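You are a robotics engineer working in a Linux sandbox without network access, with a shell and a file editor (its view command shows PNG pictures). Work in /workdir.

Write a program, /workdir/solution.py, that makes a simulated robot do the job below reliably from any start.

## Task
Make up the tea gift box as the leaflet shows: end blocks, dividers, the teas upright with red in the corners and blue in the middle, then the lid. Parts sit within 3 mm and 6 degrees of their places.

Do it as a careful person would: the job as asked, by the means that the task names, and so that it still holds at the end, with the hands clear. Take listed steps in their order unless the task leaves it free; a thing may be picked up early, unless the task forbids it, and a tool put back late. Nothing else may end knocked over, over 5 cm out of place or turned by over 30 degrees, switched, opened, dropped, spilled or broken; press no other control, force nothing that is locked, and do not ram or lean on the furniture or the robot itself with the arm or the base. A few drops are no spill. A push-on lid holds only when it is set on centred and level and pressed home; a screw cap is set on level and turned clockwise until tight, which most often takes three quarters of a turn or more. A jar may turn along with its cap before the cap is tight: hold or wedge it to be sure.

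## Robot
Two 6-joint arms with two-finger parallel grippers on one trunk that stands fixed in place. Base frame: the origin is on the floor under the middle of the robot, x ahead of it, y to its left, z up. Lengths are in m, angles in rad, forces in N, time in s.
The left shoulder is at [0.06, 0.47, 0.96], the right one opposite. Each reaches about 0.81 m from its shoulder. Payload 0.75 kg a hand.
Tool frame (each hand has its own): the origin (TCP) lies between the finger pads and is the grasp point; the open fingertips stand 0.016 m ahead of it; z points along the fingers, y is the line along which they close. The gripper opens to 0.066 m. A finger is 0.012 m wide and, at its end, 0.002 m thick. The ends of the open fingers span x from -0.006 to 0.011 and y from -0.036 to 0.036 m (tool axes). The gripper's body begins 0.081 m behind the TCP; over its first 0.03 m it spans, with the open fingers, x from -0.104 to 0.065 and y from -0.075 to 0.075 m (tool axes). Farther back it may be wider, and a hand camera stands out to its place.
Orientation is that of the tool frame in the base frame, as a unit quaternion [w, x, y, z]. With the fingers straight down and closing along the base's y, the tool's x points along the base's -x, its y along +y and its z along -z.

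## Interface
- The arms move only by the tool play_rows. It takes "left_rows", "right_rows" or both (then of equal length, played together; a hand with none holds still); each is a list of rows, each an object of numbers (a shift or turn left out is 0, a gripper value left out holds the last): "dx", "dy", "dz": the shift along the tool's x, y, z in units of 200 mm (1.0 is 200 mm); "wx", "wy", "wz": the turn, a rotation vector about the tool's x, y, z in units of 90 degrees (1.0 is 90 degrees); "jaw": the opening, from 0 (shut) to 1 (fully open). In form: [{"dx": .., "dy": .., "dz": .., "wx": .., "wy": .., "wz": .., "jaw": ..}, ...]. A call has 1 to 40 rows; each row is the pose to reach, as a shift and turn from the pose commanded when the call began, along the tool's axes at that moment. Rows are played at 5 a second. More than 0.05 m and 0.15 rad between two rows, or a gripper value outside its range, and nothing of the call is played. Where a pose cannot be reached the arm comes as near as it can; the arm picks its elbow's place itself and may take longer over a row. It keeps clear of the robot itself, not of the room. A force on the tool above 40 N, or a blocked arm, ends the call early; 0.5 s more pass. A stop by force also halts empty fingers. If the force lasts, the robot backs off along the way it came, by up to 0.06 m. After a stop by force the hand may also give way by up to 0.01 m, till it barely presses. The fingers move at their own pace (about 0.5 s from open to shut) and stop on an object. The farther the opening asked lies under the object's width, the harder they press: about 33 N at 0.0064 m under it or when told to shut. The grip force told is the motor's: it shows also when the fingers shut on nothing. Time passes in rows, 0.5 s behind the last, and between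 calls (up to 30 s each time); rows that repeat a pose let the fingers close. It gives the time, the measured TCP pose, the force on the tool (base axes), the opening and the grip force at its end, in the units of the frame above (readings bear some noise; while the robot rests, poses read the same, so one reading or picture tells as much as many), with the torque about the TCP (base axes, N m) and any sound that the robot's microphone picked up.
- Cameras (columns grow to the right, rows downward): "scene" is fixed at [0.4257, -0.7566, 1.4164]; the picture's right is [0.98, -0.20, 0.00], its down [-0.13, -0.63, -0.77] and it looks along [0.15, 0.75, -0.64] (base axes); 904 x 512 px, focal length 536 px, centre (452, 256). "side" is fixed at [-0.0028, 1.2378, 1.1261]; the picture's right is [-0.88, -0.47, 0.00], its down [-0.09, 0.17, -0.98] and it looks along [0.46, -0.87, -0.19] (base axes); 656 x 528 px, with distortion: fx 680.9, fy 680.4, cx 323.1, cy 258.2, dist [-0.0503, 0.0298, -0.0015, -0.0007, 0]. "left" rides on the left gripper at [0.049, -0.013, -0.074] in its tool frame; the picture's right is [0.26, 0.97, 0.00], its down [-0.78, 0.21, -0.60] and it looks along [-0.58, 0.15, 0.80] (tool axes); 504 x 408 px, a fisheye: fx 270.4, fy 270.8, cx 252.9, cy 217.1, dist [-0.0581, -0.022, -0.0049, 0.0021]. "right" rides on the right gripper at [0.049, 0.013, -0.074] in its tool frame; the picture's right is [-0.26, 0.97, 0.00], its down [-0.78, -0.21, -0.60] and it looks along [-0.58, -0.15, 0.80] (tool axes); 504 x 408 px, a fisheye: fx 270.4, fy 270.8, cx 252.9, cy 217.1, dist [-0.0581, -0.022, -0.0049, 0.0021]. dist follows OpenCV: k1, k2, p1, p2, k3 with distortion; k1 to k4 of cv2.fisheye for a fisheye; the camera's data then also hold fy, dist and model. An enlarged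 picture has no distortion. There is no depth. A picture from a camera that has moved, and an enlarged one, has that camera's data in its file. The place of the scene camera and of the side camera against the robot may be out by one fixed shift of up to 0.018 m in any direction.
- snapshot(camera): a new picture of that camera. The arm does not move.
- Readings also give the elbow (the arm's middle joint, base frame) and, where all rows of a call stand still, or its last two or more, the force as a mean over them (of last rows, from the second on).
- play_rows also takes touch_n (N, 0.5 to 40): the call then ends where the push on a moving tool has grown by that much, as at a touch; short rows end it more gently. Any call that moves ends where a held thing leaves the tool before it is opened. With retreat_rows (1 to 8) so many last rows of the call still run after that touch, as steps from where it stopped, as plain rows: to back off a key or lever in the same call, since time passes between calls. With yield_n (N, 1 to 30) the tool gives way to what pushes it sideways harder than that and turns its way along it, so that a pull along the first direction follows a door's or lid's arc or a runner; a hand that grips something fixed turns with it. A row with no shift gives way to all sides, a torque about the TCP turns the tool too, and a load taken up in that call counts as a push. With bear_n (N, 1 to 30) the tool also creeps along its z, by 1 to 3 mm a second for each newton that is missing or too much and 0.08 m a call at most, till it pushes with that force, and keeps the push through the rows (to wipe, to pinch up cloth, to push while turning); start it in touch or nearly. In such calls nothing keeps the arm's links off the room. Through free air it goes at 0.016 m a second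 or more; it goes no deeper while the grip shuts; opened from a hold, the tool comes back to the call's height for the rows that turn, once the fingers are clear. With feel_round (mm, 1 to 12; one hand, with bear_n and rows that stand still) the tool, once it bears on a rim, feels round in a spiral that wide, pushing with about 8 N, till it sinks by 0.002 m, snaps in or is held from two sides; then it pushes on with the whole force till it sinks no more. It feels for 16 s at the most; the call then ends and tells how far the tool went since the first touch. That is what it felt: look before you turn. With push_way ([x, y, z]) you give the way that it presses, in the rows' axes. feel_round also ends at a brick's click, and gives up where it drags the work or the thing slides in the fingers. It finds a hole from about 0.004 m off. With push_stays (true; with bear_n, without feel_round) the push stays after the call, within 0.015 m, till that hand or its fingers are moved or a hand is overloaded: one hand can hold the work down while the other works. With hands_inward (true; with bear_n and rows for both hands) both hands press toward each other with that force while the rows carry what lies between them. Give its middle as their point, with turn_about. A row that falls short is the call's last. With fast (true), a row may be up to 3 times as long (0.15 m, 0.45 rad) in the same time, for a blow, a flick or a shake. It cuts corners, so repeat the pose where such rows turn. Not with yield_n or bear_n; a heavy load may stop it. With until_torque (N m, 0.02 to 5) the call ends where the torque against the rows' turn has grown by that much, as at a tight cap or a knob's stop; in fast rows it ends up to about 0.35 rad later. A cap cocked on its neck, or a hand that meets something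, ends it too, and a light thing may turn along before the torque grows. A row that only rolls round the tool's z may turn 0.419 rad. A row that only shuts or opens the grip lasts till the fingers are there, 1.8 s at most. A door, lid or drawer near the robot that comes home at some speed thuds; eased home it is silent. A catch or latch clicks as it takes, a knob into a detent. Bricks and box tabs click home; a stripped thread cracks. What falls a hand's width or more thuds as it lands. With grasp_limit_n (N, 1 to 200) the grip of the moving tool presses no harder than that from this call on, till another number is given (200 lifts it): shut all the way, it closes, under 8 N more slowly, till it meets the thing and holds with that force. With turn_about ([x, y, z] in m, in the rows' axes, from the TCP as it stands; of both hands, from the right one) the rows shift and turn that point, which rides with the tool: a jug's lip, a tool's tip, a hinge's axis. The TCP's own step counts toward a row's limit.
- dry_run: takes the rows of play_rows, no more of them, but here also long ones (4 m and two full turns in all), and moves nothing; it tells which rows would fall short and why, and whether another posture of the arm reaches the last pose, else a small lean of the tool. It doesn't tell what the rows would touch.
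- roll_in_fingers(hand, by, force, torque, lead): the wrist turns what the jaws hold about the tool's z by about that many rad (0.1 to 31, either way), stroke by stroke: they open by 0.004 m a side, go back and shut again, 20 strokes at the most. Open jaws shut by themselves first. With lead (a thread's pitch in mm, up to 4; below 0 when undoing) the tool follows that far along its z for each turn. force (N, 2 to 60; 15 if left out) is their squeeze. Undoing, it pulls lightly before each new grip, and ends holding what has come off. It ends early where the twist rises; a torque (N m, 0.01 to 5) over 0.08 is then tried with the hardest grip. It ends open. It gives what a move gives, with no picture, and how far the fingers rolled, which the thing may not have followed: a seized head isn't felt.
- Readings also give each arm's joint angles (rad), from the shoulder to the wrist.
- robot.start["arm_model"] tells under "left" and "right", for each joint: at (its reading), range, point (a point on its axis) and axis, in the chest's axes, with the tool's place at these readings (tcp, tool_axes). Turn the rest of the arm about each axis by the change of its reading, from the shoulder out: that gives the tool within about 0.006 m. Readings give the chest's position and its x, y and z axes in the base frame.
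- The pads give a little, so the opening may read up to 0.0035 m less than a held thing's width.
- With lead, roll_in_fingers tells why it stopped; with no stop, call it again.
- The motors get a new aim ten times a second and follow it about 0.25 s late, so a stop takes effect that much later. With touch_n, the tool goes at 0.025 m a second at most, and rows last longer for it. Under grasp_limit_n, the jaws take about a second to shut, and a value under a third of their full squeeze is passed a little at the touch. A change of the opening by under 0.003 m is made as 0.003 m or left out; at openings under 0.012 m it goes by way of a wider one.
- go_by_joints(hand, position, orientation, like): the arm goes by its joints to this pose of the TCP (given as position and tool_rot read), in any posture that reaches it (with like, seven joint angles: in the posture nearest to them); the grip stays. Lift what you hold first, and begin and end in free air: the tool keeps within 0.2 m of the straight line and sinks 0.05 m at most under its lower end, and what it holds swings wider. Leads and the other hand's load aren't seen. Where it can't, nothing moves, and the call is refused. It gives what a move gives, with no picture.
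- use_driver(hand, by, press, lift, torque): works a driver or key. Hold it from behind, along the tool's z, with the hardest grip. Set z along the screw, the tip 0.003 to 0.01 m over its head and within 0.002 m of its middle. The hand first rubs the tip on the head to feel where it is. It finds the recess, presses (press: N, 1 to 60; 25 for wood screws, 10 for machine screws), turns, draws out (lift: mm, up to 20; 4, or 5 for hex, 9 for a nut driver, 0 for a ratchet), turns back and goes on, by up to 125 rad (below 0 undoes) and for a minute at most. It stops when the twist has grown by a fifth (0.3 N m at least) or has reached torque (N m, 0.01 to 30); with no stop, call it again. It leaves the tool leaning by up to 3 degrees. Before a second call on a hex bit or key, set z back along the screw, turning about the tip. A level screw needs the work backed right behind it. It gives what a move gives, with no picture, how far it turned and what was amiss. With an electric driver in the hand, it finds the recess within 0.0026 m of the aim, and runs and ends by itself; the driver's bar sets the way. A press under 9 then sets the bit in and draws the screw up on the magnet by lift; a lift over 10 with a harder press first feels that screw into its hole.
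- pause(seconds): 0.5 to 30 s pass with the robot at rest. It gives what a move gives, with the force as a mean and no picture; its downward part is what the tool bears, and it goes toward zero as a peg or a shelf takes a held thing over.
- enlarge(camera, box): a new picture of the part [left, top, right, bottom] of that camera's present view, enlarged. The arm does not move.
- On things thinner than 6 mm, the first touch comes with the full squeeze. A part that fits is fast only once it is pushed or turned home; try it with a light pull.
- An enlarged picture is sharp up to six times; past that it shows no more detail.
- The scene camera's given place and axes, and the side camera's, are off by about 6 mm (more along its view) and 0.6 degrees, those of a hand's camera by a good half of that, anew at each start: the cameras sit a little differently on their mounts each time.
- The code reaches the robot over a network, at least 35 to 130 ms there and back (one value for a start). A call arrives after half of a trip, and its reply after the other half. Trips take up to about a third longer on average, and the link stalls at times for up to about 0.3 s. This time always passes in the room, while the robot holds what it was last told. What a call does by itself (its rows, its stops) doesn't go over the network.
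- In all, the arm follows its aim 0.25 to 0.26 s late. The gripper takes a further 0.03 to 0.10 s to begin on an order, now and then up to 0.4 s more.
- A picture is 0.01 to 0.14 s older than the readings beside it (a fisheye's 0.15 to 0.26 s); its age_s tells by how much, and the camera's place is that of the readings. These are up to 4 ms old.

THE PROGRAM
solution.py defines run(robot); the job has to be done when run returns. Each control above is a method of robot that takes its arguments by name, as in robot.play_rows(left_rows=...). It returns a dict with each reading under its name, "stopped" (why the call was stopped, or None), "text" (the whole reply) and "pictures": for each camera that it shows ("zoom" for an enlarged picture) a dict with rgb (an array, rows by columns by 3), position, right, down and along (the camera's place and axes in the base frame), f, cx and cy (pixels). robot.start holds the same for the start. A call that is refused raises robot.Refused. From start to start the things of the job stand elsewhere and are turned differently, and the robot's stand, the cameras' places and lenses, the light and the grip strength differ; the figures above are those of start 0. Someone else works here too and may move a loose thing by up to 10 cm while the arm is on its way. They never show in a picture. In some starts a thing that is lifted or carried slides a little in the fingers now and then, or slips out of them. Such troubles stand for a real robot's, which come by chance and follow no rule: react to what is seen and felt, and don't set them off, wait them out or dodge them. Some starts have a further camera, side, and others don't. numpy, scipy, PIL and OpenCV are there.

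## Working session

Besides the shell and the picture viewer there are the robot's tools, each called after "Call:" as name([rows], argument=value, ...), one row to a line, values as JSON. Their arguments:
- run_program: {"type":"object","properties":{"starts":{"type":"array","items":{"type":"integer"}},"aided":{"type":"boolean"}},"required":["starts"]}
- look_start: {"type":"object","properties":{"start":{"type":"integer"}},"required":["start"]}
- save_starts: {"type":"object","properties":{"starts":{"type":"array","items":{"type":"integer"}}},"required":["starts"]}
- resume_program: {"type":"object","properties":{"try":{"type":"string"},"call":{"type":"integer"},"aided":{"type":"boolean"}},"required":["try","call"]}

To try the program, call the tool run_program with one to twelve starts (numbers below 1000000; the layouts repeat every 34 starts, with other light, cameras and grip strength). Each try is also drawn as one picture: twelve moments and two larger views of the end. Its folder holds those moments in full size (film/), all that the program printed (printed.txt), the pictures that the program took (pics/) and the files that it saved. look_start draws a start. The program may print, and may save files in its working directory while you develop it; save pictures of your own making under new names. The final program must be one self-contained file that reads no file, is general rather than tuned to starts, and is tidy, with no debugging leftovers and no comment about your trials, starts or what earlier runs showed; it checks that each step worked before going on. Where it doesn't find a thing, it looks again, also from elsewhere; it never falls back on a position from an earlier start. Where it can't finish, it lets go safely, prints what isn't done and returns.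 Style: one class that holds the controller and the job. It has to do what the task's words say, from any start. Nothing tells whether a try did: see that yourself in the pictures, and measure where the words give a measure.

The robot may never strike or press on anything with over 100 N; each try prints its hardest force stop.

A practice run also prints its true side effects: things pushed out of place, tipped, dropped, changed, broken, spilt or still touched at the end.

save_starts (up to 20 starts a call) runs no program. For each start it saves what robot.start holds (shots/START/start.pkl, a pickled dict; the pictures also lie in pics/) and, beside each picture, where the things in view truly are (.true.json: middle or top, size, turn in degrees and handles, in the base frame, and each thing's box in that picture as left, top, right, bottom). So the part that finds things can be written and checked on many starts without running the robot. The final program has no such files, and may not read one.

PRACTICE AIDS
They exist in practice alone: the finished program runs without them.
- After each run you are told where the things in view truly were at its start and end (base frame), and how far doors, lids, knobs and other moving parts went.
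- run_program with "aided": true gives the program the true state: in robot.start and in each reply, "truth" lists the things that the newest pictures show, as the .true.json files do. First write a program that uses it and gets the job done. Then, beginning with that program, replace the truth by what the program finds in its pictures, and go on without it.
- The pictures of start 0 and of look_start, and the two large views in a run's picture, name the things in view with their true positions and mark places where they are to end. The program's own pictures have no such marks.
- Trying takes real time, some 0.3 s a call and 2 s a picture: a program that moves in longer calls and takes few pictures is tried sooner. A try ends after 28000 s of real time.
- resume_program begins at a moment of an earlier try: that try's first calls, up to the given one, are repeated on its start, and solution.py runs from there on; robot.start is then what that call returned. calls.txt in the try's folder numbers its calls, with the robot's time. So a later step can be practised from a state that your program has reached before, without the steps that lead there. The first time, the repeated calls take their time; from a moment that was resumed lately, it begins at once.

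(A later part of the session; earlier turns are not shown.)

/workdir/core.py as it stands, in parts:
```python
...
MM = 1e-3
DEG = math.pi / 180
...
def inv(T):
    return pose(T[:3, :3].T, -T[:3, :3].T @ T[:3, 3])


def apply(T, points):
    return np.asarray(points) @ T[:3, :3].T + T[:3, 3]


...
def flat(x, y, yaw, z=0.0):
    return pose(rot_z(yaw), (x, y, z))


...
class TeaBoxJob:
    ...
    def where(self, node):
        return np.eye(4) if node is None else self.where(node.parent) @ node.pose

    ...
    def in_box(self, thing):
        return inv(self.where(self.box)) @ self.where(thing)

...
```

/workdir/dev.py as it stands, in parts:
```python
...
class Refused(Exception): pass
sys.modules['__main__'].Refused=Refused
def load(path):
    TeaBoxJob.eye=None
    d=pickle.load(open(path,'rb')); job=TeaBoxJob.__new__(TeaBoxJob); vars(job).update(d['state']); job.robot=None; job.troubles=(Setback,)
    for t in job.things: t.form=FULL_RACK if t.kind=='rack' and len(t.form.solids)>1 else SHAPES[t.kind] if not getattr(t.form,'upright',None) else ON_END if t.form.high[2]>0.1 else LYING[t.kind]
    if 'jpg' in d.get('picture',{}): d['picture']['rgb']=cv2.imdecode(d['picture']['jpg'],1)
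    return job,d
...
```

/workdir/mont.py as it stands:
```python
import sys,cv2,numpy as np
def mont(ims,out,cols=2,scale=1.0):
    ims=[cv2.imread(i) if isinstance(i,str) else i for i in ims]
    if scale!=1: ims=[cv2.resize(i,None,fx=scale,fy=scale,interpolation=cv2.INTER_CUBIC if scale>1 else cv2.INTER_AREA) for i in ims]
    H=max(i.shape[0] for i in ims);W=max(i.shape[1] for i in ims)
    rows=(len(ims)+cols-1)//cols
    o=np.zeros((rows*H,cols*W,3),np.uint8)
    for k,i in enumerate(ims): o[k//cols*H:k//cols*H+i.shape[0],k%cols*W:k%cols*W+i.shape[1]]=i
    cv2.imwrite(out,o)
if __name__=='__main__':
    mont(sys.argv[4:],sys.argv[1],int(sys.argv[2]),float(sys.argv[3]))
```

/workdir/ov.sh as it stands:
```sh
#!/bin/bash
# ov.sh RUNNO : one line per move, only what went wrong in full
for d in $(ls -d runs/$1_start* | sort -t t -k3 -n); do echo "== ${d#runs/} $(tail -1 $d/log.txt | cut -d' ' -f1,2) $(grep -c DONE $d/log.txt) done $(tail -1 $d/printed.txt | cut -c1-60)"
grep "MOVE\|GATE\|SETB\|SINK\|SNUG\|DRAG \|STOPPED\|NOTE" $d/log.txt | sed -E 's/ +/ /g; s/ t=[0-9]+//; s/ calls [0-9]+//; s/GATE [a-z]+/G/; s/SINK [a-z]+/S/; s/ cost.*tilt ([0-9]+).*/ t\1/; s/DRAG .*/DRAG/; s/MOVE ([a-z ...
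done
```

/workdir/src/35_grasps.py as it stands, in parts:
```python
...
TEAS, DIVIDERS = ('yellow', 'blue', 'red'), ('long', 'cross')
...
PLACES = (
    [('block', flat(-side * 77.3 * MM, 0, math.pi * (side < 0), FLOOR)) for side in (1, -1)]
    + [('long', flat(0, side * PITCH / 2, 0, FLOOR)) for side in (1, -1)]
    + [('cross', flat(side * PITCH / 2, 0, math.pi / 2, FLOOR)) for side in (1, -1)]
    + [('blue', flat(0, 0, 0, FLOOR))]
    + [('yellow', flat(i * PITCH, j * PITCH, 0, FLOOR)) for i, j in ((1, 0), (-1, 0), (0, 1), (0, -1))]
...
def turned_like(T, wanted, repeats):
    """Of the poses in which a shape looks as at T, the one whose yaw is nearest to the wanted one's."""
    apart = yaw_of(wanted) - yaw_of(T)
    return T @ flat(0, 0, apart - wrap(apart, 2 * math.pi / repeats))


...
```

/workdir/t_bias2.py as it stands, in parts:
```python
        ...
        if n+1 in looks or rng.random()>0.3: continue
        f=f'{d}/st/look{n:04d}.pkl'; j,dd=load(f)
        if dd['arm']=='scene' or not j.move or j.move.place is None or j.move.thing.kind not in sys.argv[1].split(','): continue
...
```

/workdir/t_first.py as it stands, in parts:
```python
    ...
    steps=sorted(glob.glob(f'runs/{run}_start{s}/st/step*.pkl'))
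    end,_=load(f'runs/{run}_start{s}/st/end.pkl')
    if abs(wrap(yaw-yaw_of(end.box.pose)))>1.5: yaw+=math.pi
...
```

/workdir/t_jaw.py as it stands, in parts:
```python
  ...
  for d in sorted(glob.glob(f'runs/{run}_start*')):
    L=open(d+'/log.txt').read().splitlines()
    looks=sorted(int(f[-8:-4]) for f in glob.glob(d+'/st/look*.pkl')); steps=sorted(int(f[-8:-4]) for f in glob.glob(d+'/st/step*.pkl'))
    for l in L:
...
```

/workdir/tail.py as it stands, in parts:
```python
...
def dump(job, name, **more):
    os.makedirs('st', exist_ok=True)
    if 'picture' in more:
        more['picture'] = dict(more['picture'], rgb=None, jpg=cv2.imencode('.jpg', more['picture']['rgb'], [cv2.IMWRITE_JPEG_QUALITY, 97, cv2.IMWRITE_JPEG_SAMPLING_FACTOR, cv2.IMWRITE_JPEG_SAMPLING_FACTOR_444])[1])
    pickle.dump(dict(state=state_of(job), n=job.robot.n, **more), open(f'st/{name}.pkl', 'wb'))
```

Call:
run_program(starts=[159,160,161,162,163,164,165,166], aided=true)

```text
start 159: the program ran to its end; ended at 1105 s after 1122 calls; force stops 0; side effects: none; picture: runs/045_start159/film.png
truly, at the start (base frame, m): tea gift box middle [0.448, 0.064, 0.76], turned -71.0 degrees; grooved end block middle [0.649, 0.008, 0.768], turned -7.0 degrees; grooved end block middle [0.603, -0.105, 0.768], turned -89.0 degrees; long divider middle [0.353, 0.377, 0.768], turned -100.0 degrees; cross divider middle [0.385, 0.372, 0.768], turned -100.0 degrees; long divider middle [0.416, 0.366, 0.768], turned -100.0 degrees; cross divider middle [0.448, 0.361, 0.768], turned -100.0 degrees; little tea carton middle [0.374, -0.342, 0.766], turned -82.0 degrees; tea tube middle [0.587, -0.278, 0.766], turned 106.0 degrees; little tea carton middle [0.589, -0.181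, 0.766], turned -111.0 degrees; tea tube middle [0.368, -0.109, 0.766], turned 141.0 degrees; little tea carton middle [0.712, -0.427, 0.766], turned -70.0 degrees; tea tube middle [0.52, -0.377, 0.766], turned -100.0 degrees; little tea carton middle [0.736, -0.228, 0.766], turned -15.0 degrees; tea tube middle [0.387, -0.241, 0.766], turned -5.0 degrees; little tea carton middle [0.522, -0.266, 0.766], turned -93.0 degrees
truly, at the end (base frame, m): tea gift box middle [0.43, -0.061, 0.76], turned -109.0 degrees; grooved end block middle [0.455, 0.012, 0.772], turned 71.0 degrees; grooved end block middle [0.406, -0.135, 0.772], turned -109.0 degrees; long divider middle [0.453, -0.068, 0.762], turned -109.0 degrees; cross divider middle [0.438, -0.039, 0.762], turned -19.0 degrees; long divider middle [0.409, -0.053, 0.762], turned -108.0 degrees; cross divider middle [0.424, -0.083, 0.762], turned -19.0 degrees; little tea carton middle [0.372, -0.092, 0.77], turned -18.0 degrees; tea tube middle [0.445, -0.016, 0.77], turned 138.0 degrees; little tea carton middle [0.489, -0.032, 0.77], turned -109.0 degrees; tea tube middle [0.387, -0.046, 0.77], turned 107.0 degrees; little tea carton middle [0.431, -0.062, 0.77], turned -18.0 degrees; tea tube middle [0.417, -0.106, 0.77], turned -67.0 degrees; little tea carton middle [0.46, -0.121, 0.77], turned 71.0 degrees; tea tube middle [0.476, -0.078, 0.77], turned -46.0 degrees; little tea carton middle [0.403, -0.002, 0.77], turned -19.0 degrees
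The gift box is made up.

start 160: the program ran to its end; ended at 1030 s after 1001 calls; force stops 0; side effects: none; picture: runs/045_start160/film.png
truly, at the start (base frame, m): tea gift box middle [0.49, 0.12, 0.76], turned -90.0 degrees; grooved end block middle [0.329, 0.047, 0.768], turned 128.0 degrees; grooved end block middle [0.527, -0.032, 0.768], turned 69.0 degrees; long divider middle [0.304, 0.374, 0.768], turned -96.0 degrees; cross divider middle [0.335, 0.371, 0.768], turned -96.0 degrees; long divider middle [0.367, 0.368, 0.768], turned -96.0 degrees; cross divider middle [0.399, 0.364, 0.768], turned -96.0 degrees; little tea carton middle [0.575, -0.145, 0.766], turned -89.0 degrees; tea tube middle [0.608, -0.352, 0.766], turned 8.0 degrees; little tea carton middle [0.62, 0.07, 0.766], turned -149.0 degrees; tea tube middle [0.334, -0.069, 0.766], turned 56.0 degrees; little tea carton middle [0.403, -0.295, 0.766], turned 53.0 degrees; tea tube middle [0.514, -0.387, 0.766], turned -146.0 degrees; little tea carton middle [0.285, -0.149, 0.766], turned 24.0 degrees; tea tube middle [0.579, -0.263, 0.766], turned -60.0 degrees; little tea carton middle [0.421, -0.11, 0.766], turned -55.0 degrees
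truly, at the end (base frame, m): tea gift box middle [0.408, 0.046, 0.76], turned 134.0 degrees; grooved end block middle [0.354, 0.101, 0.772], turned 134.0 degrees; grooved end block middle [0.461, -0.01, 0.772], turned -46.0 degrees; long divider middle [0.424, 0.061, 0.762], turned -46.0 degrees; cross divider middle [0.391, 0.062, 0.762], turned -137.0 degrees; long divider middle [0.391, 0.029, 0.762], turned -46.0 degrees; cross divider middle [0.424, 0.029, 0.762], turned -136.0 degrees; little tea carton middle [0.407, -0.02, 0.77], turned -46.0 degrees; tea tube middle [0.442, 0.077, 0.77], turned 66.0 degrees; little tea carton middle [0.408, 0.113, 0.77], turned 134.0 degrees; tea tube middle [0.375, 0.014, 0.77], turned 63.0 degrees; little tea carton middle [0.408, 0.045, 0.77], turned 45.0 degrees; tea tube middle [0.44, 0.011, 0.77], turned -41.0 degrees; little tea carton middle [0.474, 0.043, 0.77], turned 44.0 degrees; tea tube middle [0.376, 0.08, 0.77], turned 36.0 degrees; little tea carton middle [0.342, 0.046, 0.77], turned 44.0 degrees
The gift box is made up.

start 161: the program ran to its end; ended at 1164 s after 1095 calls; force stops 0; side effects: none; picture: runs/045_start161/film.png
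truly, at the start (base frame, m): tea gift box middle [0.489, 0.178, 0.76], turned -3.0 degrees; grooved end block middle [0.519, -0.011, 0.768], turned -95.0 degrees; grooved end block middle [0.51, -0.083, 0.768], turned 106.0 degrees; long divider middle [0.314, 0.408, 0.768], turned -93.0 degrees; cross divider middle [0.346, 0.407, 0.768], turned -93.0 degrees; long divider middle [0.378, 0.406, 0.768], turned -93.0 degrees; cross divider middle [0.41, 0.404, 0.768], turned -93.0 degrees; little tea carton middle [0.424, -0.403, 0.766], turned -17.0 degrees; tea tube middle [0.518, 0.046, 0.766], turned -96.0 degrees; little tea carton middle [0.647, 0.106, 0.766], turned -59.0 degrees; tea tube middle [0.307, 0.012, 0.766], turned -8.0 degrees; little tea carton middle [0.386, -0.224, 0.766], turned -67.0 degrees; tea tube middle [0.699, -0.286, 0.766], turned 2.0 degrees; little tea carton middle [0.661, -0.073, 0.766], turned -50.0 degrees; tea tube middle [0.304, -0.068, 0.766], turned 8.0 degrees; little tea carton middle [0.523, -0.224, 0.766], turned 114.0 degrees
truly, at the end (base frame, m): tea gift box middle [0.407, -0.03, 0.76], turned 134.0 degrees; grooved end block middle [0.353, 0.025, 0.772], turned 134.0 degrees; grooved end block middle [0.461, -0.086, 0.772], turned -46.0 degrees; long divider middle [0.39, -0.046, 0.762], turned 134.0 degrees; cross divider middle [0.423, -0.046, 0.762], turned 45.0 degrees; long divider middle [0.423, -0.013, 0.762], turned 134.0 degrees; cross divider middle [0.39, -0.013, 0.762], turned 44.0 degrees; little tea carton middle [0.406, -0.096, 0.77], turned -47.0 degrees; tea tube middle [0.373, 0.004, 0.77], turned -106.0 degrees; little tea carton middle [0.474, -0.031, 0.77], turned -46.0 degrees; tea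 tube middle [0.441, 0.003, 0.77], turned -32.0 degrees; little tea carton middle [0.407, -0.029, 0.77], turned -45.0 degrees; tea tube middle [0.44, -0.063, 0.77], turned -37.0 degrees; little tea carton middle [0.408, 0.037, 0.77], turned -45.0 degrees; tea tube middle [0.373, -0.062, 0.77], turned -16.0 degrees; little tea carton middle [0.34, -0.029, 0.77], turned -136.0 degrees
The gift box is made up.

start 162: the program ran to its end; ended at 1144 s after 1090 calls; force stops 0; side effects: none; picture: runs/045_start162/film.png
truly, at the start (base frame, m): tea gift box middle [0.386, 0.159, 0.76], turned 63.0 degrees; grooved end block middle [0.534, -0.049, 0.768], turned -103.0 degrees; grooved end block middle [0.531, -0.279, 0.768], turned 117.0 degrees; long divider middle [0.321, 0.424, 0.768], turned -93.0 degrees; cross divider middle [0.353, 0.422, 0.768], turned -93.0 degrees; long divider middle [0.384, 0.42, 0.768], turned -93.0 degrees; cross divider middle [0.416, 0.419, 0.768], turned -93.0 degrees; little tea carton middle [0.353, -0.019, 0.766], turned 62.0 degrees; tea tube middle [0.402, -0.198, 0.766], turned -107.0 degrees; little tea carton middle [0.621, -0.408, 0.766], turned 25.0 degrees; tea tube middle [0.33, -0.099, 0.766], turned -106.0 degrees; little tea carton middle [0.562, -0.167, 0.766], turned -79.0 degrees; tea tube middle [0.637, 0.101, 0.766], turned -169.0 degrees; little tea carton middle [0.331, -0.168, 0.766], turned -163.0 degrees; tea tube middle [0.561, 0.034, 0.766], turned -7.0 degrees; little tea carton middle [0.447, -0.419, 0.766], turned 74.0 degrees
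truly, at the end (base frame, m): tea gift box middle [0.403, 0.003, 0.76], turned -31.0 degrees; grooved end block middle [0.468, -0.038, 0.772], turned -31.0 degrees; grooved end block middle [0.336, 0.042, 0.772], turned 149.0 degrees; long divider middle [0.389, -0.017, 0.762], turned -31.0 degrees; cross divider middle [0.382, 0.014, 0.762], turned 58.0 degrees; long divider middle [0.414, 0.022, 0.762], turned -31.0 degrees; cross divider middle [0.422, -0.01, 0.762], turned -121.0 degrees; little tea carton middle [0.417, -0.061, 0.77], turned -31.0 degrees; tea tube middle [0.426, 0.042, 0.77], turned -78.0 degrees; little tea carton middle [0.387, 0.067, 0.77], turned 58.0 degrees; tea tube middle [0.378, -0.037, 0.77], turned -109.0 degrees; little tea carton middle [0.403, 0.003, 0.77], turned -32.0 degrees; tea tube middle [0.363, 0.026, 0.77], turned -171.0 degrees; little tea carton middle [0.466, 0.019, 0.77], turned -123.0 degrees; tea tube middle [0.442, -0.02, 0.77], turned -15.0 degrees; little tea carton middle [0.337, -0.012, 0.77], turned 59.0 degrees
The gift box is made up.

start 163: the program ran to its end; ended at 1169 s after 1152 calls; force stops 0; side effects: none; picture: runs/045_start163/film.png
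truly, at the start (base frame, m): tea gift box middle [0.613, 0.191, 0.76], turned 97.0 degrees; grooved end block middle [0.575, 0.037, 0.768], turned -116.0 degrees; grooved end block middle [0.6, -0.068, 0.768], turned 82.0 degrees; long divider middle [0.32, 0.298, 0.768], turned -97.0 degrees; cross divider middle [0.352, 0.294, 0.768], turned -97.0 degrees; long divider middle [0.383, 0.29, 0.768], turned -97.0 degrees; cross divider middle [0.415, 0.286, 0.768], turned -97.0 degrees; little tea carton middle [0.318, -0.364, 0.766], turned 61.0 degrees; tea tube middle [0.3, 0.002, 0.766], turned 36.0 degrees; little tea carton middle [0.395, -0.091, 0.766], turned -12.0 degrees; tea tube middle [0.425, -0.171, 0.766], turned -10.0 degrees; little tea carton middle [0.343, -0.187, 0.766], turned 8.0 degrees; tea tube middle [0.418, 0.134, 0.766], turned -12.0 degrees; little tea carton middle [0.476, -0.358, 0.766], turned -165.0 degrees; tea tube middle [0.451, 0.044, 0.766], turned 109.0 degrees; little tea carton middle [0.335, -0.291, 0.766], turned 36.0 degrees
truly, at the end (base frame, m): tea gift box middle [0.438, -0.018, 0.76], turned -18.0 degrees; grooved end block middle [0.364, 0.005, 0.772], turned 162.0 degrees; grooved end block middle [0.511, -0.042, 0.772], turned -18.0 degrees; long divider middle [0.431, -0.041, 0.762], turned 162.0 degrees; cross divider middle [0.415, -0.012, 0.762], turned -107.0 degrees; long divider middle [0.445, 0.004, 0.762], turned 162.0 degrees; cross divider middle [0.46, -0.026, 0.762], turned -107.0 degrees; little tea carton middle [0.498, 0.013, 0.77], turned -18.0 degrees; tea tube middle [0.483, -0.033, 0.77], turned 63.0 degrees; little tea carton middle [0.378, -0.05, 0.77], turned -111.0 degrees; tea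 tube middle [0.422, -0.063, 0.77], turned -5.0 degrees; little tea carton middle [0.438, -0.018, 0.77], turned -18.0 degrees; tea tube middle [0.393, -0.004, 0.77], turned -8.0 degrees; little tea carton middle [0.407, 0.042, 0.77], turned -108.0 degrees; tea tube middle [0.452, 0.027, 0.77], turned 85.0 degrees; little tea carton middle [0.469, -0.078, 0.77], turned -18.0 degrees
The gift box is made up.

start 164: the program ran to its end; ended at 1211 s after 1114 calls; force stops 0; side effects: none; picture: runs/045_start164/film.png
truly, at the start (base frame, m): tea gift box middle [0.49, 0.12, 0.76], turned -90.0 degrees; grooved end block middle [0.635, 0.039, 0.768], turned 176.0 degrees; grooved end block middle [0.493, -0.11, 0.768], turned 26.0 degrees; long divider middle [0.309, 0.386, 0.768], turned -88.0 degrees; cross divider middle [0.341, 0.387, 0.768], turned -88.0 degrees; long divider middle [0.373, 0.388, 0.768], turned -88.0 degrees; cross divider middle [0.405, 0.39, 0.768], turned -88.0 degrees; little tea carton middle [0.575, -0.391, 0.766], turned -160.0 degrees; tea tube middle [0.314, 0.026, 0.766], turned -141.0 degrees; little tea carton middle [0.33, -0.272, 0.766], turned -146.0 degrees; tea tube middle [0.602, -0.126, 0.766], turned -15.0 degrees; little tea carton middle [0.577, -0.277, 0.766], turned 19.0 degrees; tea tube middle [0.358, -0.141, 0.766], turned -159.0 degrees; little tea carton middle [0.342, -0.046, 0.766], turned 171.0 degrees; tea tube middle [0.696, -0.193, 0.766], turned 137.0 degrees; little tea carton middle [0.491, -0.334, 0.766], turned -88.0 degrees
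truly, at the end (base frame, m): tea gift box middle [0.452, 0.042, 0.76], turned -70.0 degrees; grooved end block middle [0.426, 0.114, 0.772], turned 110.0 degrees; grooved end block middle [0.479, -0.03, 0.772], turned -70.0 degrees; long divider middle [0.43, 0.033, 0.762], turned -70.0 degrees; cross divider middle [0.444, 0.063, 0.762], turned 20.0 degrees; long divider middle [0.474, 0.05, 0.762], turned -70.0 degrees; cross divider middle [0.46, 0.019, 0.762], turned 21.0 degrees; little tea carton middle [0.393, 0.07, 0.77], turned -160.0 degrees; tea tube middle [0.435, 0.086, 0.77], turned -158.0 degrees; little tea carton middle [0.512, 0.015, 0.77], turned -69.0 degrees; tea tube middle [0.469, -0.003, 0.77], turned 46.0 degrees; little tea carton middle [0.452, 0.041, 0.77], turned 22.0 degrees; tea tube middle [0.408, 0.027, 0.77], turned -154.0 degrees; little tea carton middle [0.48, 0.102, 0.77], turned -160.0 degrees; tea tube middle [0.496, 0.058, 0.77], turned 165.0 degrees; little tea carton middle [0.423, -0.02, 0.77], turned 20.0 degrees
The gift box is made up.

start 165: the program ran to its end; ended at 1062 s after 1039 calls; force stops 0; side effects: none; picture: runs/045_start165/film.png
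truly, at the start (base frame, m): tea gift box middle [0.39, 0.046, 0.76], turned -40.0 degrees; grooved end block middle [0.621, 0.049, 0.768], turned -180.0 degrees; grooved end block middle [0.638, -0.421, 0.768], turned -115.0 degrees; long divider middle [0.306, 0.265, 0.768], turned -76.0 degrees; cross divider middle [0.337, 0.273, 0.768], turned -76.0 degrees; long divider middle [0.368, 0.28, 0.768], turned -76.0 degrees; cross divider middle [0.399, 0.288, 0.768], turned -76.0 degrees; little tea carton middle [0.44, -0.276, 0.766], turned -172.0 degrees; tea tube middle [0.571, -0.515, 0.766], turned -100.0 degrees; little tea carton middle [0.433, -0.515, 0.766], turned 57.0 degrees; tea tube middle [0.426, -0.405, 0.766], turned 153.0 degrees; little tea carton middle [0.619, -0.16, 0.766], turned 156.0 degrees; tea tube middle [0.641, -0.288, 0.766], turned 167.0 degrees; little tea carton middle [0.476, -0.204, 0.766], turned 26.0 degrees; tea tube middle [0.314, -0.145, 0.766], turned -100.0 degrees; little tea carton middle [0.736, -0.304, 0.766], turned -109.0 degrees
truly, at the end (base frame, m): tea gift box middle [0.377, -0.043, 0.76], turned -55.0 degrees; grooved end block middle [0.333, 0.02, 0.772], turned 125.0 degrees; grooved end block middle [0.422, -0.106, 0.772], turned -55.0 degrees; long divider middle [0.397, -0.03, 0.762], turned -55.0 degrees; cross divider middle [0.364, -0.025, 0.762], turned -145.0 degrees; long divider middle [0.359, -0.058, 0.762], turned -55.0 degrees; cross divider middle [0.392, -0.063, 0.762], turned -145.0 degrees; little tea carton middle [0.313, -0.032, 0.77], turned -145.0 degrees; tea tube middle [0.35, -0.006, 0.77], turned -5.0 degrees; little tea carton middle [0.365, -0.11, 0.77], turned 125.0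 degrees; tea tube middle [0.404, -0.084, 0.77], turned -136.0 degrees; little tea carton middle [0.377, -0.045, 0.77], turned 125.0 degrees; tea tube middle [0.415, -0.017, 0.77], turned -157.0 degrees; little tea carton middle [0.443, -0.055, 0.77], turned 125.0 degrees; tea tube middle [0.338, -0.07, 0.77], turned -102.0 degrees; little tea carton middle [0.388, 0.023, 0.77], turned -55.0 degrees
Setback: stopped in row 9 (left hand): the held thing left the tool; the commanded pose is now the measured one
Setback: stopped in row 4 (left hand): the held thing left the tool; the commanded pose is now the measured one
The gift box is made up.

start 166: the program ran to its end; ended at 1103 s after 1016 calls; force stops 0; side effects: none; picture: runs/045_start166/film.png
truly, at the start (base frame, m): tea gift box middle [0.407, 0.007, 0.76], turned 78.0 degrees; grooved end block middle [0.586, 0.059, 0.768], turned 89.0 degrees; grooved end block middle [0.413, -0.159, 0.768], turned 101.0 degrees; long divider middle [0.31, 0.288, 0.768], turned -95.0 degrees; cross divider middle [0.342, 0.285, 0.768], turned -95.0 degrees; long divider middle [0.373, 0.282, 0.768], turned -95.0 degrees; cross divider middle [0.405, 0.279, 0.768], turned -95.0 degrees; little tea carton middle [0.453, -0.226, 0.766], turned -58.0 degrees; tea tube middle [0.361, -0.281, 0.766], turned -90.0 degrees; little tea carton middle [0.482, -0.384, 0.766], turned -155.0 degrees; tea tube middle [0.478, -0.498, 0.766], turned -115.0 degrees; little tea carton middle [0.641, -0.121, 0.766], turned 105.0 degrees; tea tube middle [0.544, -0.057, 0.766], turned -23.0 degrees; little tea carton middle [0.533, -0.287, 0.766], turned 33.0 degrees; tea tube middle [0.524, -0.177,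 0.766], turned 83.0 degrees; little tea carton middle [0.342, -0.397, 0.766], turned 144.0 degrees
truly, at the end (base frame, m): tea gift box middle [0.379, -0.04, 0.76], turned 85.0 degrees; grooved end block middle [0.385, 0.036, 0.772], turned 85.0 degrees; grooved end block middle [0.372, -0.118, 0.772], turned -95.0 degrees; long divider middle [0.356, -0.038, 0.762], turned -95.0 degrees; cross divider middle [0.381, -0.017, 0.762], turned -5.0 degrees; long divider middle [0.402, -0.043, 0.762], turned -95.0 degrees; cross divider middle [0.377, -0.064, 0.762], turned -5.0 degrees; little tea carton middle [0.328, -0.082, 0.77], turned -5.0 degrees; tea tube middle [0.375, -0.087, 0.77], turned -50.0 degrees; little tea carton middle [0.422, -0.091, 0.77], turned -95.0 degrees; tea tube middle [0.333, -0.037, 0.77], turned -100.0 degrees; little tea carton middle [0.379, -0.041, 0.77], turned 176.0 degrees; tea tube middle [0.384, 0.006, 0.77], turned -11.0 degrees; little tea carton middle [0.337, 0.009, 0.77], turned 85.0 degrees; tea tube middle [0.426, -0.044, 0.77], turned 62.0 degrees; little tea carton middle [0.431, 0.001, 0.77], turned 175.0 degrees
The gift box is made up.
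```

```bash
cd /workdir && ./ov.sh 045 && python - <<'EOF'
import pickle
d=pickle.load(open('runs/045_start159/log.pkl','rb'))
L=d['log']
for e in L[-12:-6]:
    t=e.get('truth'); print(e['n'],e['name'],e['args'].get('camera'),None if t is None else (type(t).__name__,len(t)))
t=[e for e in L if e.get('truth')][-30]['truth']
print(t if not isinstance(t,list) else t[:3])
EOF
```

```text
== 045_start159 #1122 t=1105 19 done The gift box is made up.
 blo stage-blo blo
  #157 M lon l3 t14 | G 67 X | G 67 ok | G 54 X | G 54 ok | S 5 ok
 SNUG lon DRAG cro cro stage-yel DRAG blu yel yel yel yel red red red stage-red
  #984 M red r11 t14 | G 60 ok | G 40 ok | S 21 ok | NOTE centre red 12 [2. 1.] | NOTE top grip right tilt 7 closing [-0. -1.]
 lid
== 045_start160 #1001 t=1030 16 done The gift box is made up.
 DRAG blo blo DRAG lon lon cro cro DRAG blu yel yel yel yel red red red red lid
== 045_start161 #1095 t=1164 19 done The gift box is made up.
 DRAG blo stage-blo blo
  #176 M lon l2 t0 | G 67 X | G 67 ok | G 54 ok | S 5 ok
 SNUG
  #256 M lon l3 t0 | G 67 ok | G 54 X | G 54 ok | S 5 ok
 cro cro stage-yel stage-yel DRAG blu yel yel yel yel red red red red lid
== 045_start162 #1090 t=1144 17 done The gift box is made up.
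 DRAG blo DRAG blo
  #171 M lon l2 t7 | G 67 X | G 67 ok | G 54 ok | S 5 ok
 SNUG
  #252 M lon l3 t7 | G 67 X | G 67 X | G 67 ok | G 54 ok | S 5 ok
 cro cro stage-red DRAG blu yel yel yel yel red red red red lid
== 045_start163 #1152 t=1169 20 done The gift box is made up.
 DRAG blo stage-blo blo lon lon cro cro stage-red stage-yel stage-yel DRAG blu yel yel yel
  #741 M yel l8 t28 | G 60 ok | G 40 X | G 40 ok | S 9 ok
 red red red
  #998 M red r14 t28 | G 60 ok | G 40 ok | S 25 ok | NOTE centre red 12 [0.67 2.29] | NOTE top grip left tilt 7 closing [ 0. -1.]
 lid
== 045_start164 #1114 t=1211 18 done The gift box is made up.
 DRAG blo stage-blo blo DRAG
  #190 M lon l2 t0 | G 67 X | G 67 X | G 67 X | G 67 ok | G 54 ok | S 5 ok
 SNUG
  #288 M lon l3 t0 | G 67 ok | G 54 X | G 54 ok | S 5 ok
 cro cro DRAG blu yel yel yel yel red
  #831 M red r13 t7 | G 60 ok | G 40 X | G 40 X | G 40 ok | S 21 ok
 red stage-red
  #995 M red l14 t28 | G 60 X | G 60 ok | G 40 ok | S 17 ok
 lid
== 045_start165 #1039 t=1062 18 done The gift box is made up.
 blo stage-blo blo lon
  #208 M lon l3 t7 | G 67 X | G 67 ok | G 54 ok | S 5 ok
 cro cro DRAG blu yel yel yel yel red red red stage-red red
  #931 M lid l15 t21 | STOP | !SLIP | NOTE survey left 1 ['lid'] | NOTE survey left 4 ['lid']
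  #973 M lid l15 t21 | STOP | !SLIP | NOTE survey left 1 ['lid']
 lid
== 045_start166 #1016 t=1103 16 done The gift box is made up.
 blo blo DRAG lon lon cro cro DRAG
  #380 M blu r6 t35 | G 60 ok | G 40 X | G 40 ok | S 5 ok
 yel yel yel yel
  #648 M red r13 t0 | G 60 ok | G 40 X | G 40 X | G 40 ok | S 17 ok
 red red
  #834 M red r12 t21 | G 60 ok | G 40 ok | S 21 ok | NOTE centre red 11 [-3.23 0.8 ] | NOTE top grip right tilt 14 closing [-0.04 1. ] | NOTE centre red 13 [-1.93 2.39] | NOTE top grip right tilt 0 closing [0.01 1. ]
 lid
1111 enlarge left ('list', 16)
1112 play_rows None ('list', 16)
1113 pause None ('list', 16)
1114 enlarge scene ('list', 16)
1115 enlarge left ('list', 16)
1116 play_rows None ('list', 16)
[{'name': 'tea gift box', 'centre': [0.431, -0.065, 0.76], 'size': [0.177, 0.145, 0.04], 'yaw': -108.0, 'tilt': 0, 'foot_top_z': [0.74, 0.78]}, {'name': 'grooved end block', 'centre': [0.456, 0.009, 0.772], 'size': [0.016, 0.137, 0.056], 'yaw': 72.0, 'tilt': 0, 'foot_top_z': [0.744, 0.8]}, {'name': 'grooved end block', 'centre': [0.408, -0.138, 0.772], 'size': [0.016, 0.137, 0.056], 'yaw': -108.0, 'tilt': 0, 'foot_top_z': [0.744, 0.8]}]
```

```bash
cd /workdir && cat > t_bud.py <<'EOF'
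from dev import *
NAME={'block':'grooved end block','long':'long divider','cross':'cross divider','yellow':'tea tube','red':'little tea carton','blue':'little tea carton','lid':'tea box lid'}
def inbox(truth,job):
    box=[t for t in truth if t['name']=='tea gift box']
    if not box: return None
    B=turned_like(flat(*box[0]['centre'][:2],box[0]['yaw']*DEG,.74),job.box.pose,2)
    # refine the yaw from the long dividers and blocks
    return [(t['name'],apply(inv(B),t['centre'])/MM,t['tilt']) for t in truth]
def at(rows,i):
    k,P=PLACES[i]; n=P[:2,3]/MM
    c=[(np.linalg.norm(p[:2]-n),p,t) for nm,p,t in rows if nm==NAME[k]]
    if not c: return None
    d,p,t=min(c,key=lambda a:a[0])
    return (np.r_[p[:2]-n,p[2]],t) if d<12 else None
if __name__=='__main__':
  out=[]
  for d in sorted(glob.glob(f'runs/{sys.argv[1]}_start*')):
    L={e['n']:e for e in pickle.load(open(d+'/log.pkl','rb'))['log']}
    lines=open(d+'/log.txt').read().splitlines()
    end,_=load(d+'/st/end.pkl'); place=None
    lid=[int(l.split()[0][1:]) for l in lines if ' MOVE lid' in l][0]
    first_over=min([int(l.split()[0][1:]) for l in lines if ' STEP 15' in l])
    for k,l in enumerate(lines):
        w=l.split()
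        if ' MOVE ' in l: place=w[6] ; arm=w[4]; tilt=w[w.index('tilt')+1]
        if ' TRIM ' in l and w[3] in TEAS and int(w[0][1:])<first_over:
            n=int(w[0][1:]); i=int(place)
            est=np.array([float(x) for x in l.split('[')[2].strip(' ]').split()])
            job,_=load(f'{d}/st/look{n:04d}.pkl')
            T=job.in_box(job.move.thing); cl=(inv(job.where(job.box))@job.where(job.move.arm.hand))[:2,1]
            mid=est[:2]+T[:2,2]*26.3
            v=[int(x.split()[0][1:]) for x in lines[k:] if ' VIEW ' in x][0]
            a=at(inbox(L[n]['truth'],job),i); b=at(inbox(L[v]['truth'],job),i); c=at(inbox(L[first_over]['truth'],job),i)
            jv,_=load(sorted(f for f in glob.glob(d+'/st/step*.pkl') if int(f[-8:-4])>=v)[0])
            jo,_=load(f'{d}/st/step{first_over:04d}.pkl')
            if a is None or b is None or c is None or not jv.filled[i]: continue
            ev=(jv.filled[i].pose-PLACES[i][1])[:2,3]/MM; eo=(jo.filled[i].pose-PLACES[i][1])[:2,3]/MM
            out.append(dict(s=d[-3:],i=i,n=n,arm=arm,tilt=tilt,cl=cl,est=mid,z=est[2],held=a[0],ht=a[1],rel=b[0],end=c[0],ev=ev,eo=eo))
  pickle.dump(out,open(f'v/bud{sys.argv[1]}.pkl','wb'))
  r=lambda x:np.sqrt(np.mean(np.square(x),0)).round(2)
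  for name,idx in (('blue',[6]),('yel x',[7,8]),('yel y',[9,10]),('red',[11,12,13,14])):
    R=[o for o in out if o['i'] in idx]; g=lambda k:np.array([o[k][:2] for o in R])
    sg=np.array([np.where(np.abs(PLACES[o['i']][1][:2,3])>.01,np.sign(PLACES[o['i']][1][:2,3]),1) for o in R])
    print(name,len(R),'est',r(g('est')),'held-est',r(g('held')-g('est')),'rel-held',r(g('rel')-g('held')),'end-rel',r(g('end')-g('rel')),'end',r(g('end')),'| view err',r(g('ev')-g('rel')),r(g('eo')-g('end')))
    print('    outward means: est',(g('est')*sg).mean(0),'held-est',((g('held')-g('est'))*sg).mean(0),'rel-held',((g('rel')-g('held'))*sg).mean(0),'end-rel',((g('end')-g('rel'))*sg).mean(0),'tilt',np.bincount([o['ht'] for o in R]))
  for o in out:
    if max(np.linalg.norm(o[k][:2]) for k in('rel','end'))>2.1: print(o['s'],o['i'],o['n'],o['arm'][0],o['tilt'],'cl',o['cl'].round(1),'z%.0f'%o['z'],'est',o['est'].round(1),'held',o['held'].round(1),'t',o['ht'],'rel',o['rel'][:2].round(1),'end',o['end'][:2].round(1),'eo',o['eo'].round(1))
EOF
python t_bud.py 045
```

```text
blue 8 est [0.52 0.55] held-est [1.03 0.69] rel-held [0.56 0.26] end-rel [0.64 0.99] end [1.19 0.46] | view err [0.75 0.67] [0.85 0.4 ]
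    outward means: est [0.25 0.  ] held-est [0.29 0.13] rel-held [-0.04  0.04] end-rel [-0.06 -0.27] tilt [5 3]
yel x 16 est [0.59 0.48] held-est [0.63 0.68] rel-held [0.78 0.58] end-rel [0.61 0.66] end [1.14 0.91] | view err [0.45 0.56] [0.64 0.47]
    outward means: est [0.02 0.03] held-est [ 0.05 -0.18] rel-held [-0.06 -0.  ] end-rel [ 0.1  -0.02] tilt [8 7 1]
yel y 16 est [0.6  0.66] held-est [0.61 0.78] rel-held [0.26 0.49] end-rel [0.94 0.58] end [0.87 0.89] | view err [0.54 0.49] [0.4  0.32]
    outward means: est [ 0.33 -0.12] held-est [ 0.25 -0.19] rel-held [0.   0.14] end-rel [-0.42 -0.06] tilt [10  5  0  1]
red 32 est [0.46 0.59] held-est [1.03 0.58] rel-held [0.85 0.83] end-rel [0.52 0.52] end [1.29 0.97] | view err [0.83 0.57] [0.61 0.51]
    outward means: est [0.07 0.06] held-est [-0.24 -0.11] rel-held [0.21 0.08] end-rel [ 0.01 -0.02] tilt [ 7 21  1  2  0  1]
159 12 838 r 7 cl [ 0. -1.] z9 est [0.1 0.6] held [ 1.4  1.7 39. ] t 2 rel [2.6 1.1] end [1.7 0.8] eo [2.  1.3]
159 14 897 r 14 cl [ 0. -1.] z17 est [0.1 0.8] held [ 0.8  1.5 46. ] t 1 rel [-0.5  2.1] end [-0.5  2.1] eo [-0.4  1.9]
160 10 517 r 14 cl [-0.9 -0.4] z1 est [0.6 0.9] held [ 0.9  1.  31. ] t 1 rel [1.6 1.8] end [0.8 1.8] eo [0.3 1.4]
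160 7 646 r 21 cl [-0.4 -0.9] z8 est [ 1.2 -0.7] held [ 1.1 -0.6 37. ] t 0 rel [ 0.4 -1.3] end [ 1.8 -1.3] eo [ 0.5 -0.9]
165 6 463 r 21 cl [-1.  0.] z1 est [ 0.5 -0.4] held [ 2.2 -0.3 31. ] t 0 rel [ 2.2 -0.3] end [ 2.2 -0.3] eo [ 1.8 -0.3]
165 7 583 r 7 cl [-0.4 -0.9] z4 est [ 0.1 -1.2] held [ 0.7 -1.6 34. ] t 1 rel [ 2.1 -1.4] end [ 2.1 -1.4] eo [ 1.9 -1.2]
165 12 833 r 0 cl [-1.  0.] z21 est [-0.2 -0.3] held [ 0.2 -0.7 50. ] t 0 rel [ 0.4 -2.1] end [ 0.2 -0.7] eo [ 0.6 -1.5]
166 9 539 r 7 cl [0.9 0.4] z1 est [ 0.1 -0.1] held [ 0.9  0.3 31. ] t 0 rel [0.9 0.3] end [-2. -1.] eo [-2.  -0.6]
166 13 719 r 0 cl [0. 1.] z13 est [0.8 0.4] held [ 0.6  1.1 43. ] t 5 rel [-1.5  2. ] end [-2.4  1.9] eo [-1.5  2.3]
166 11 784 r 14 cl [-0.  1.] z14 est [0.5 0.8] held [-3.  1. 44.] t 3 rel [-5.   0.8] end [-3.9 -0.1] eo [-3.8  0.7]
```

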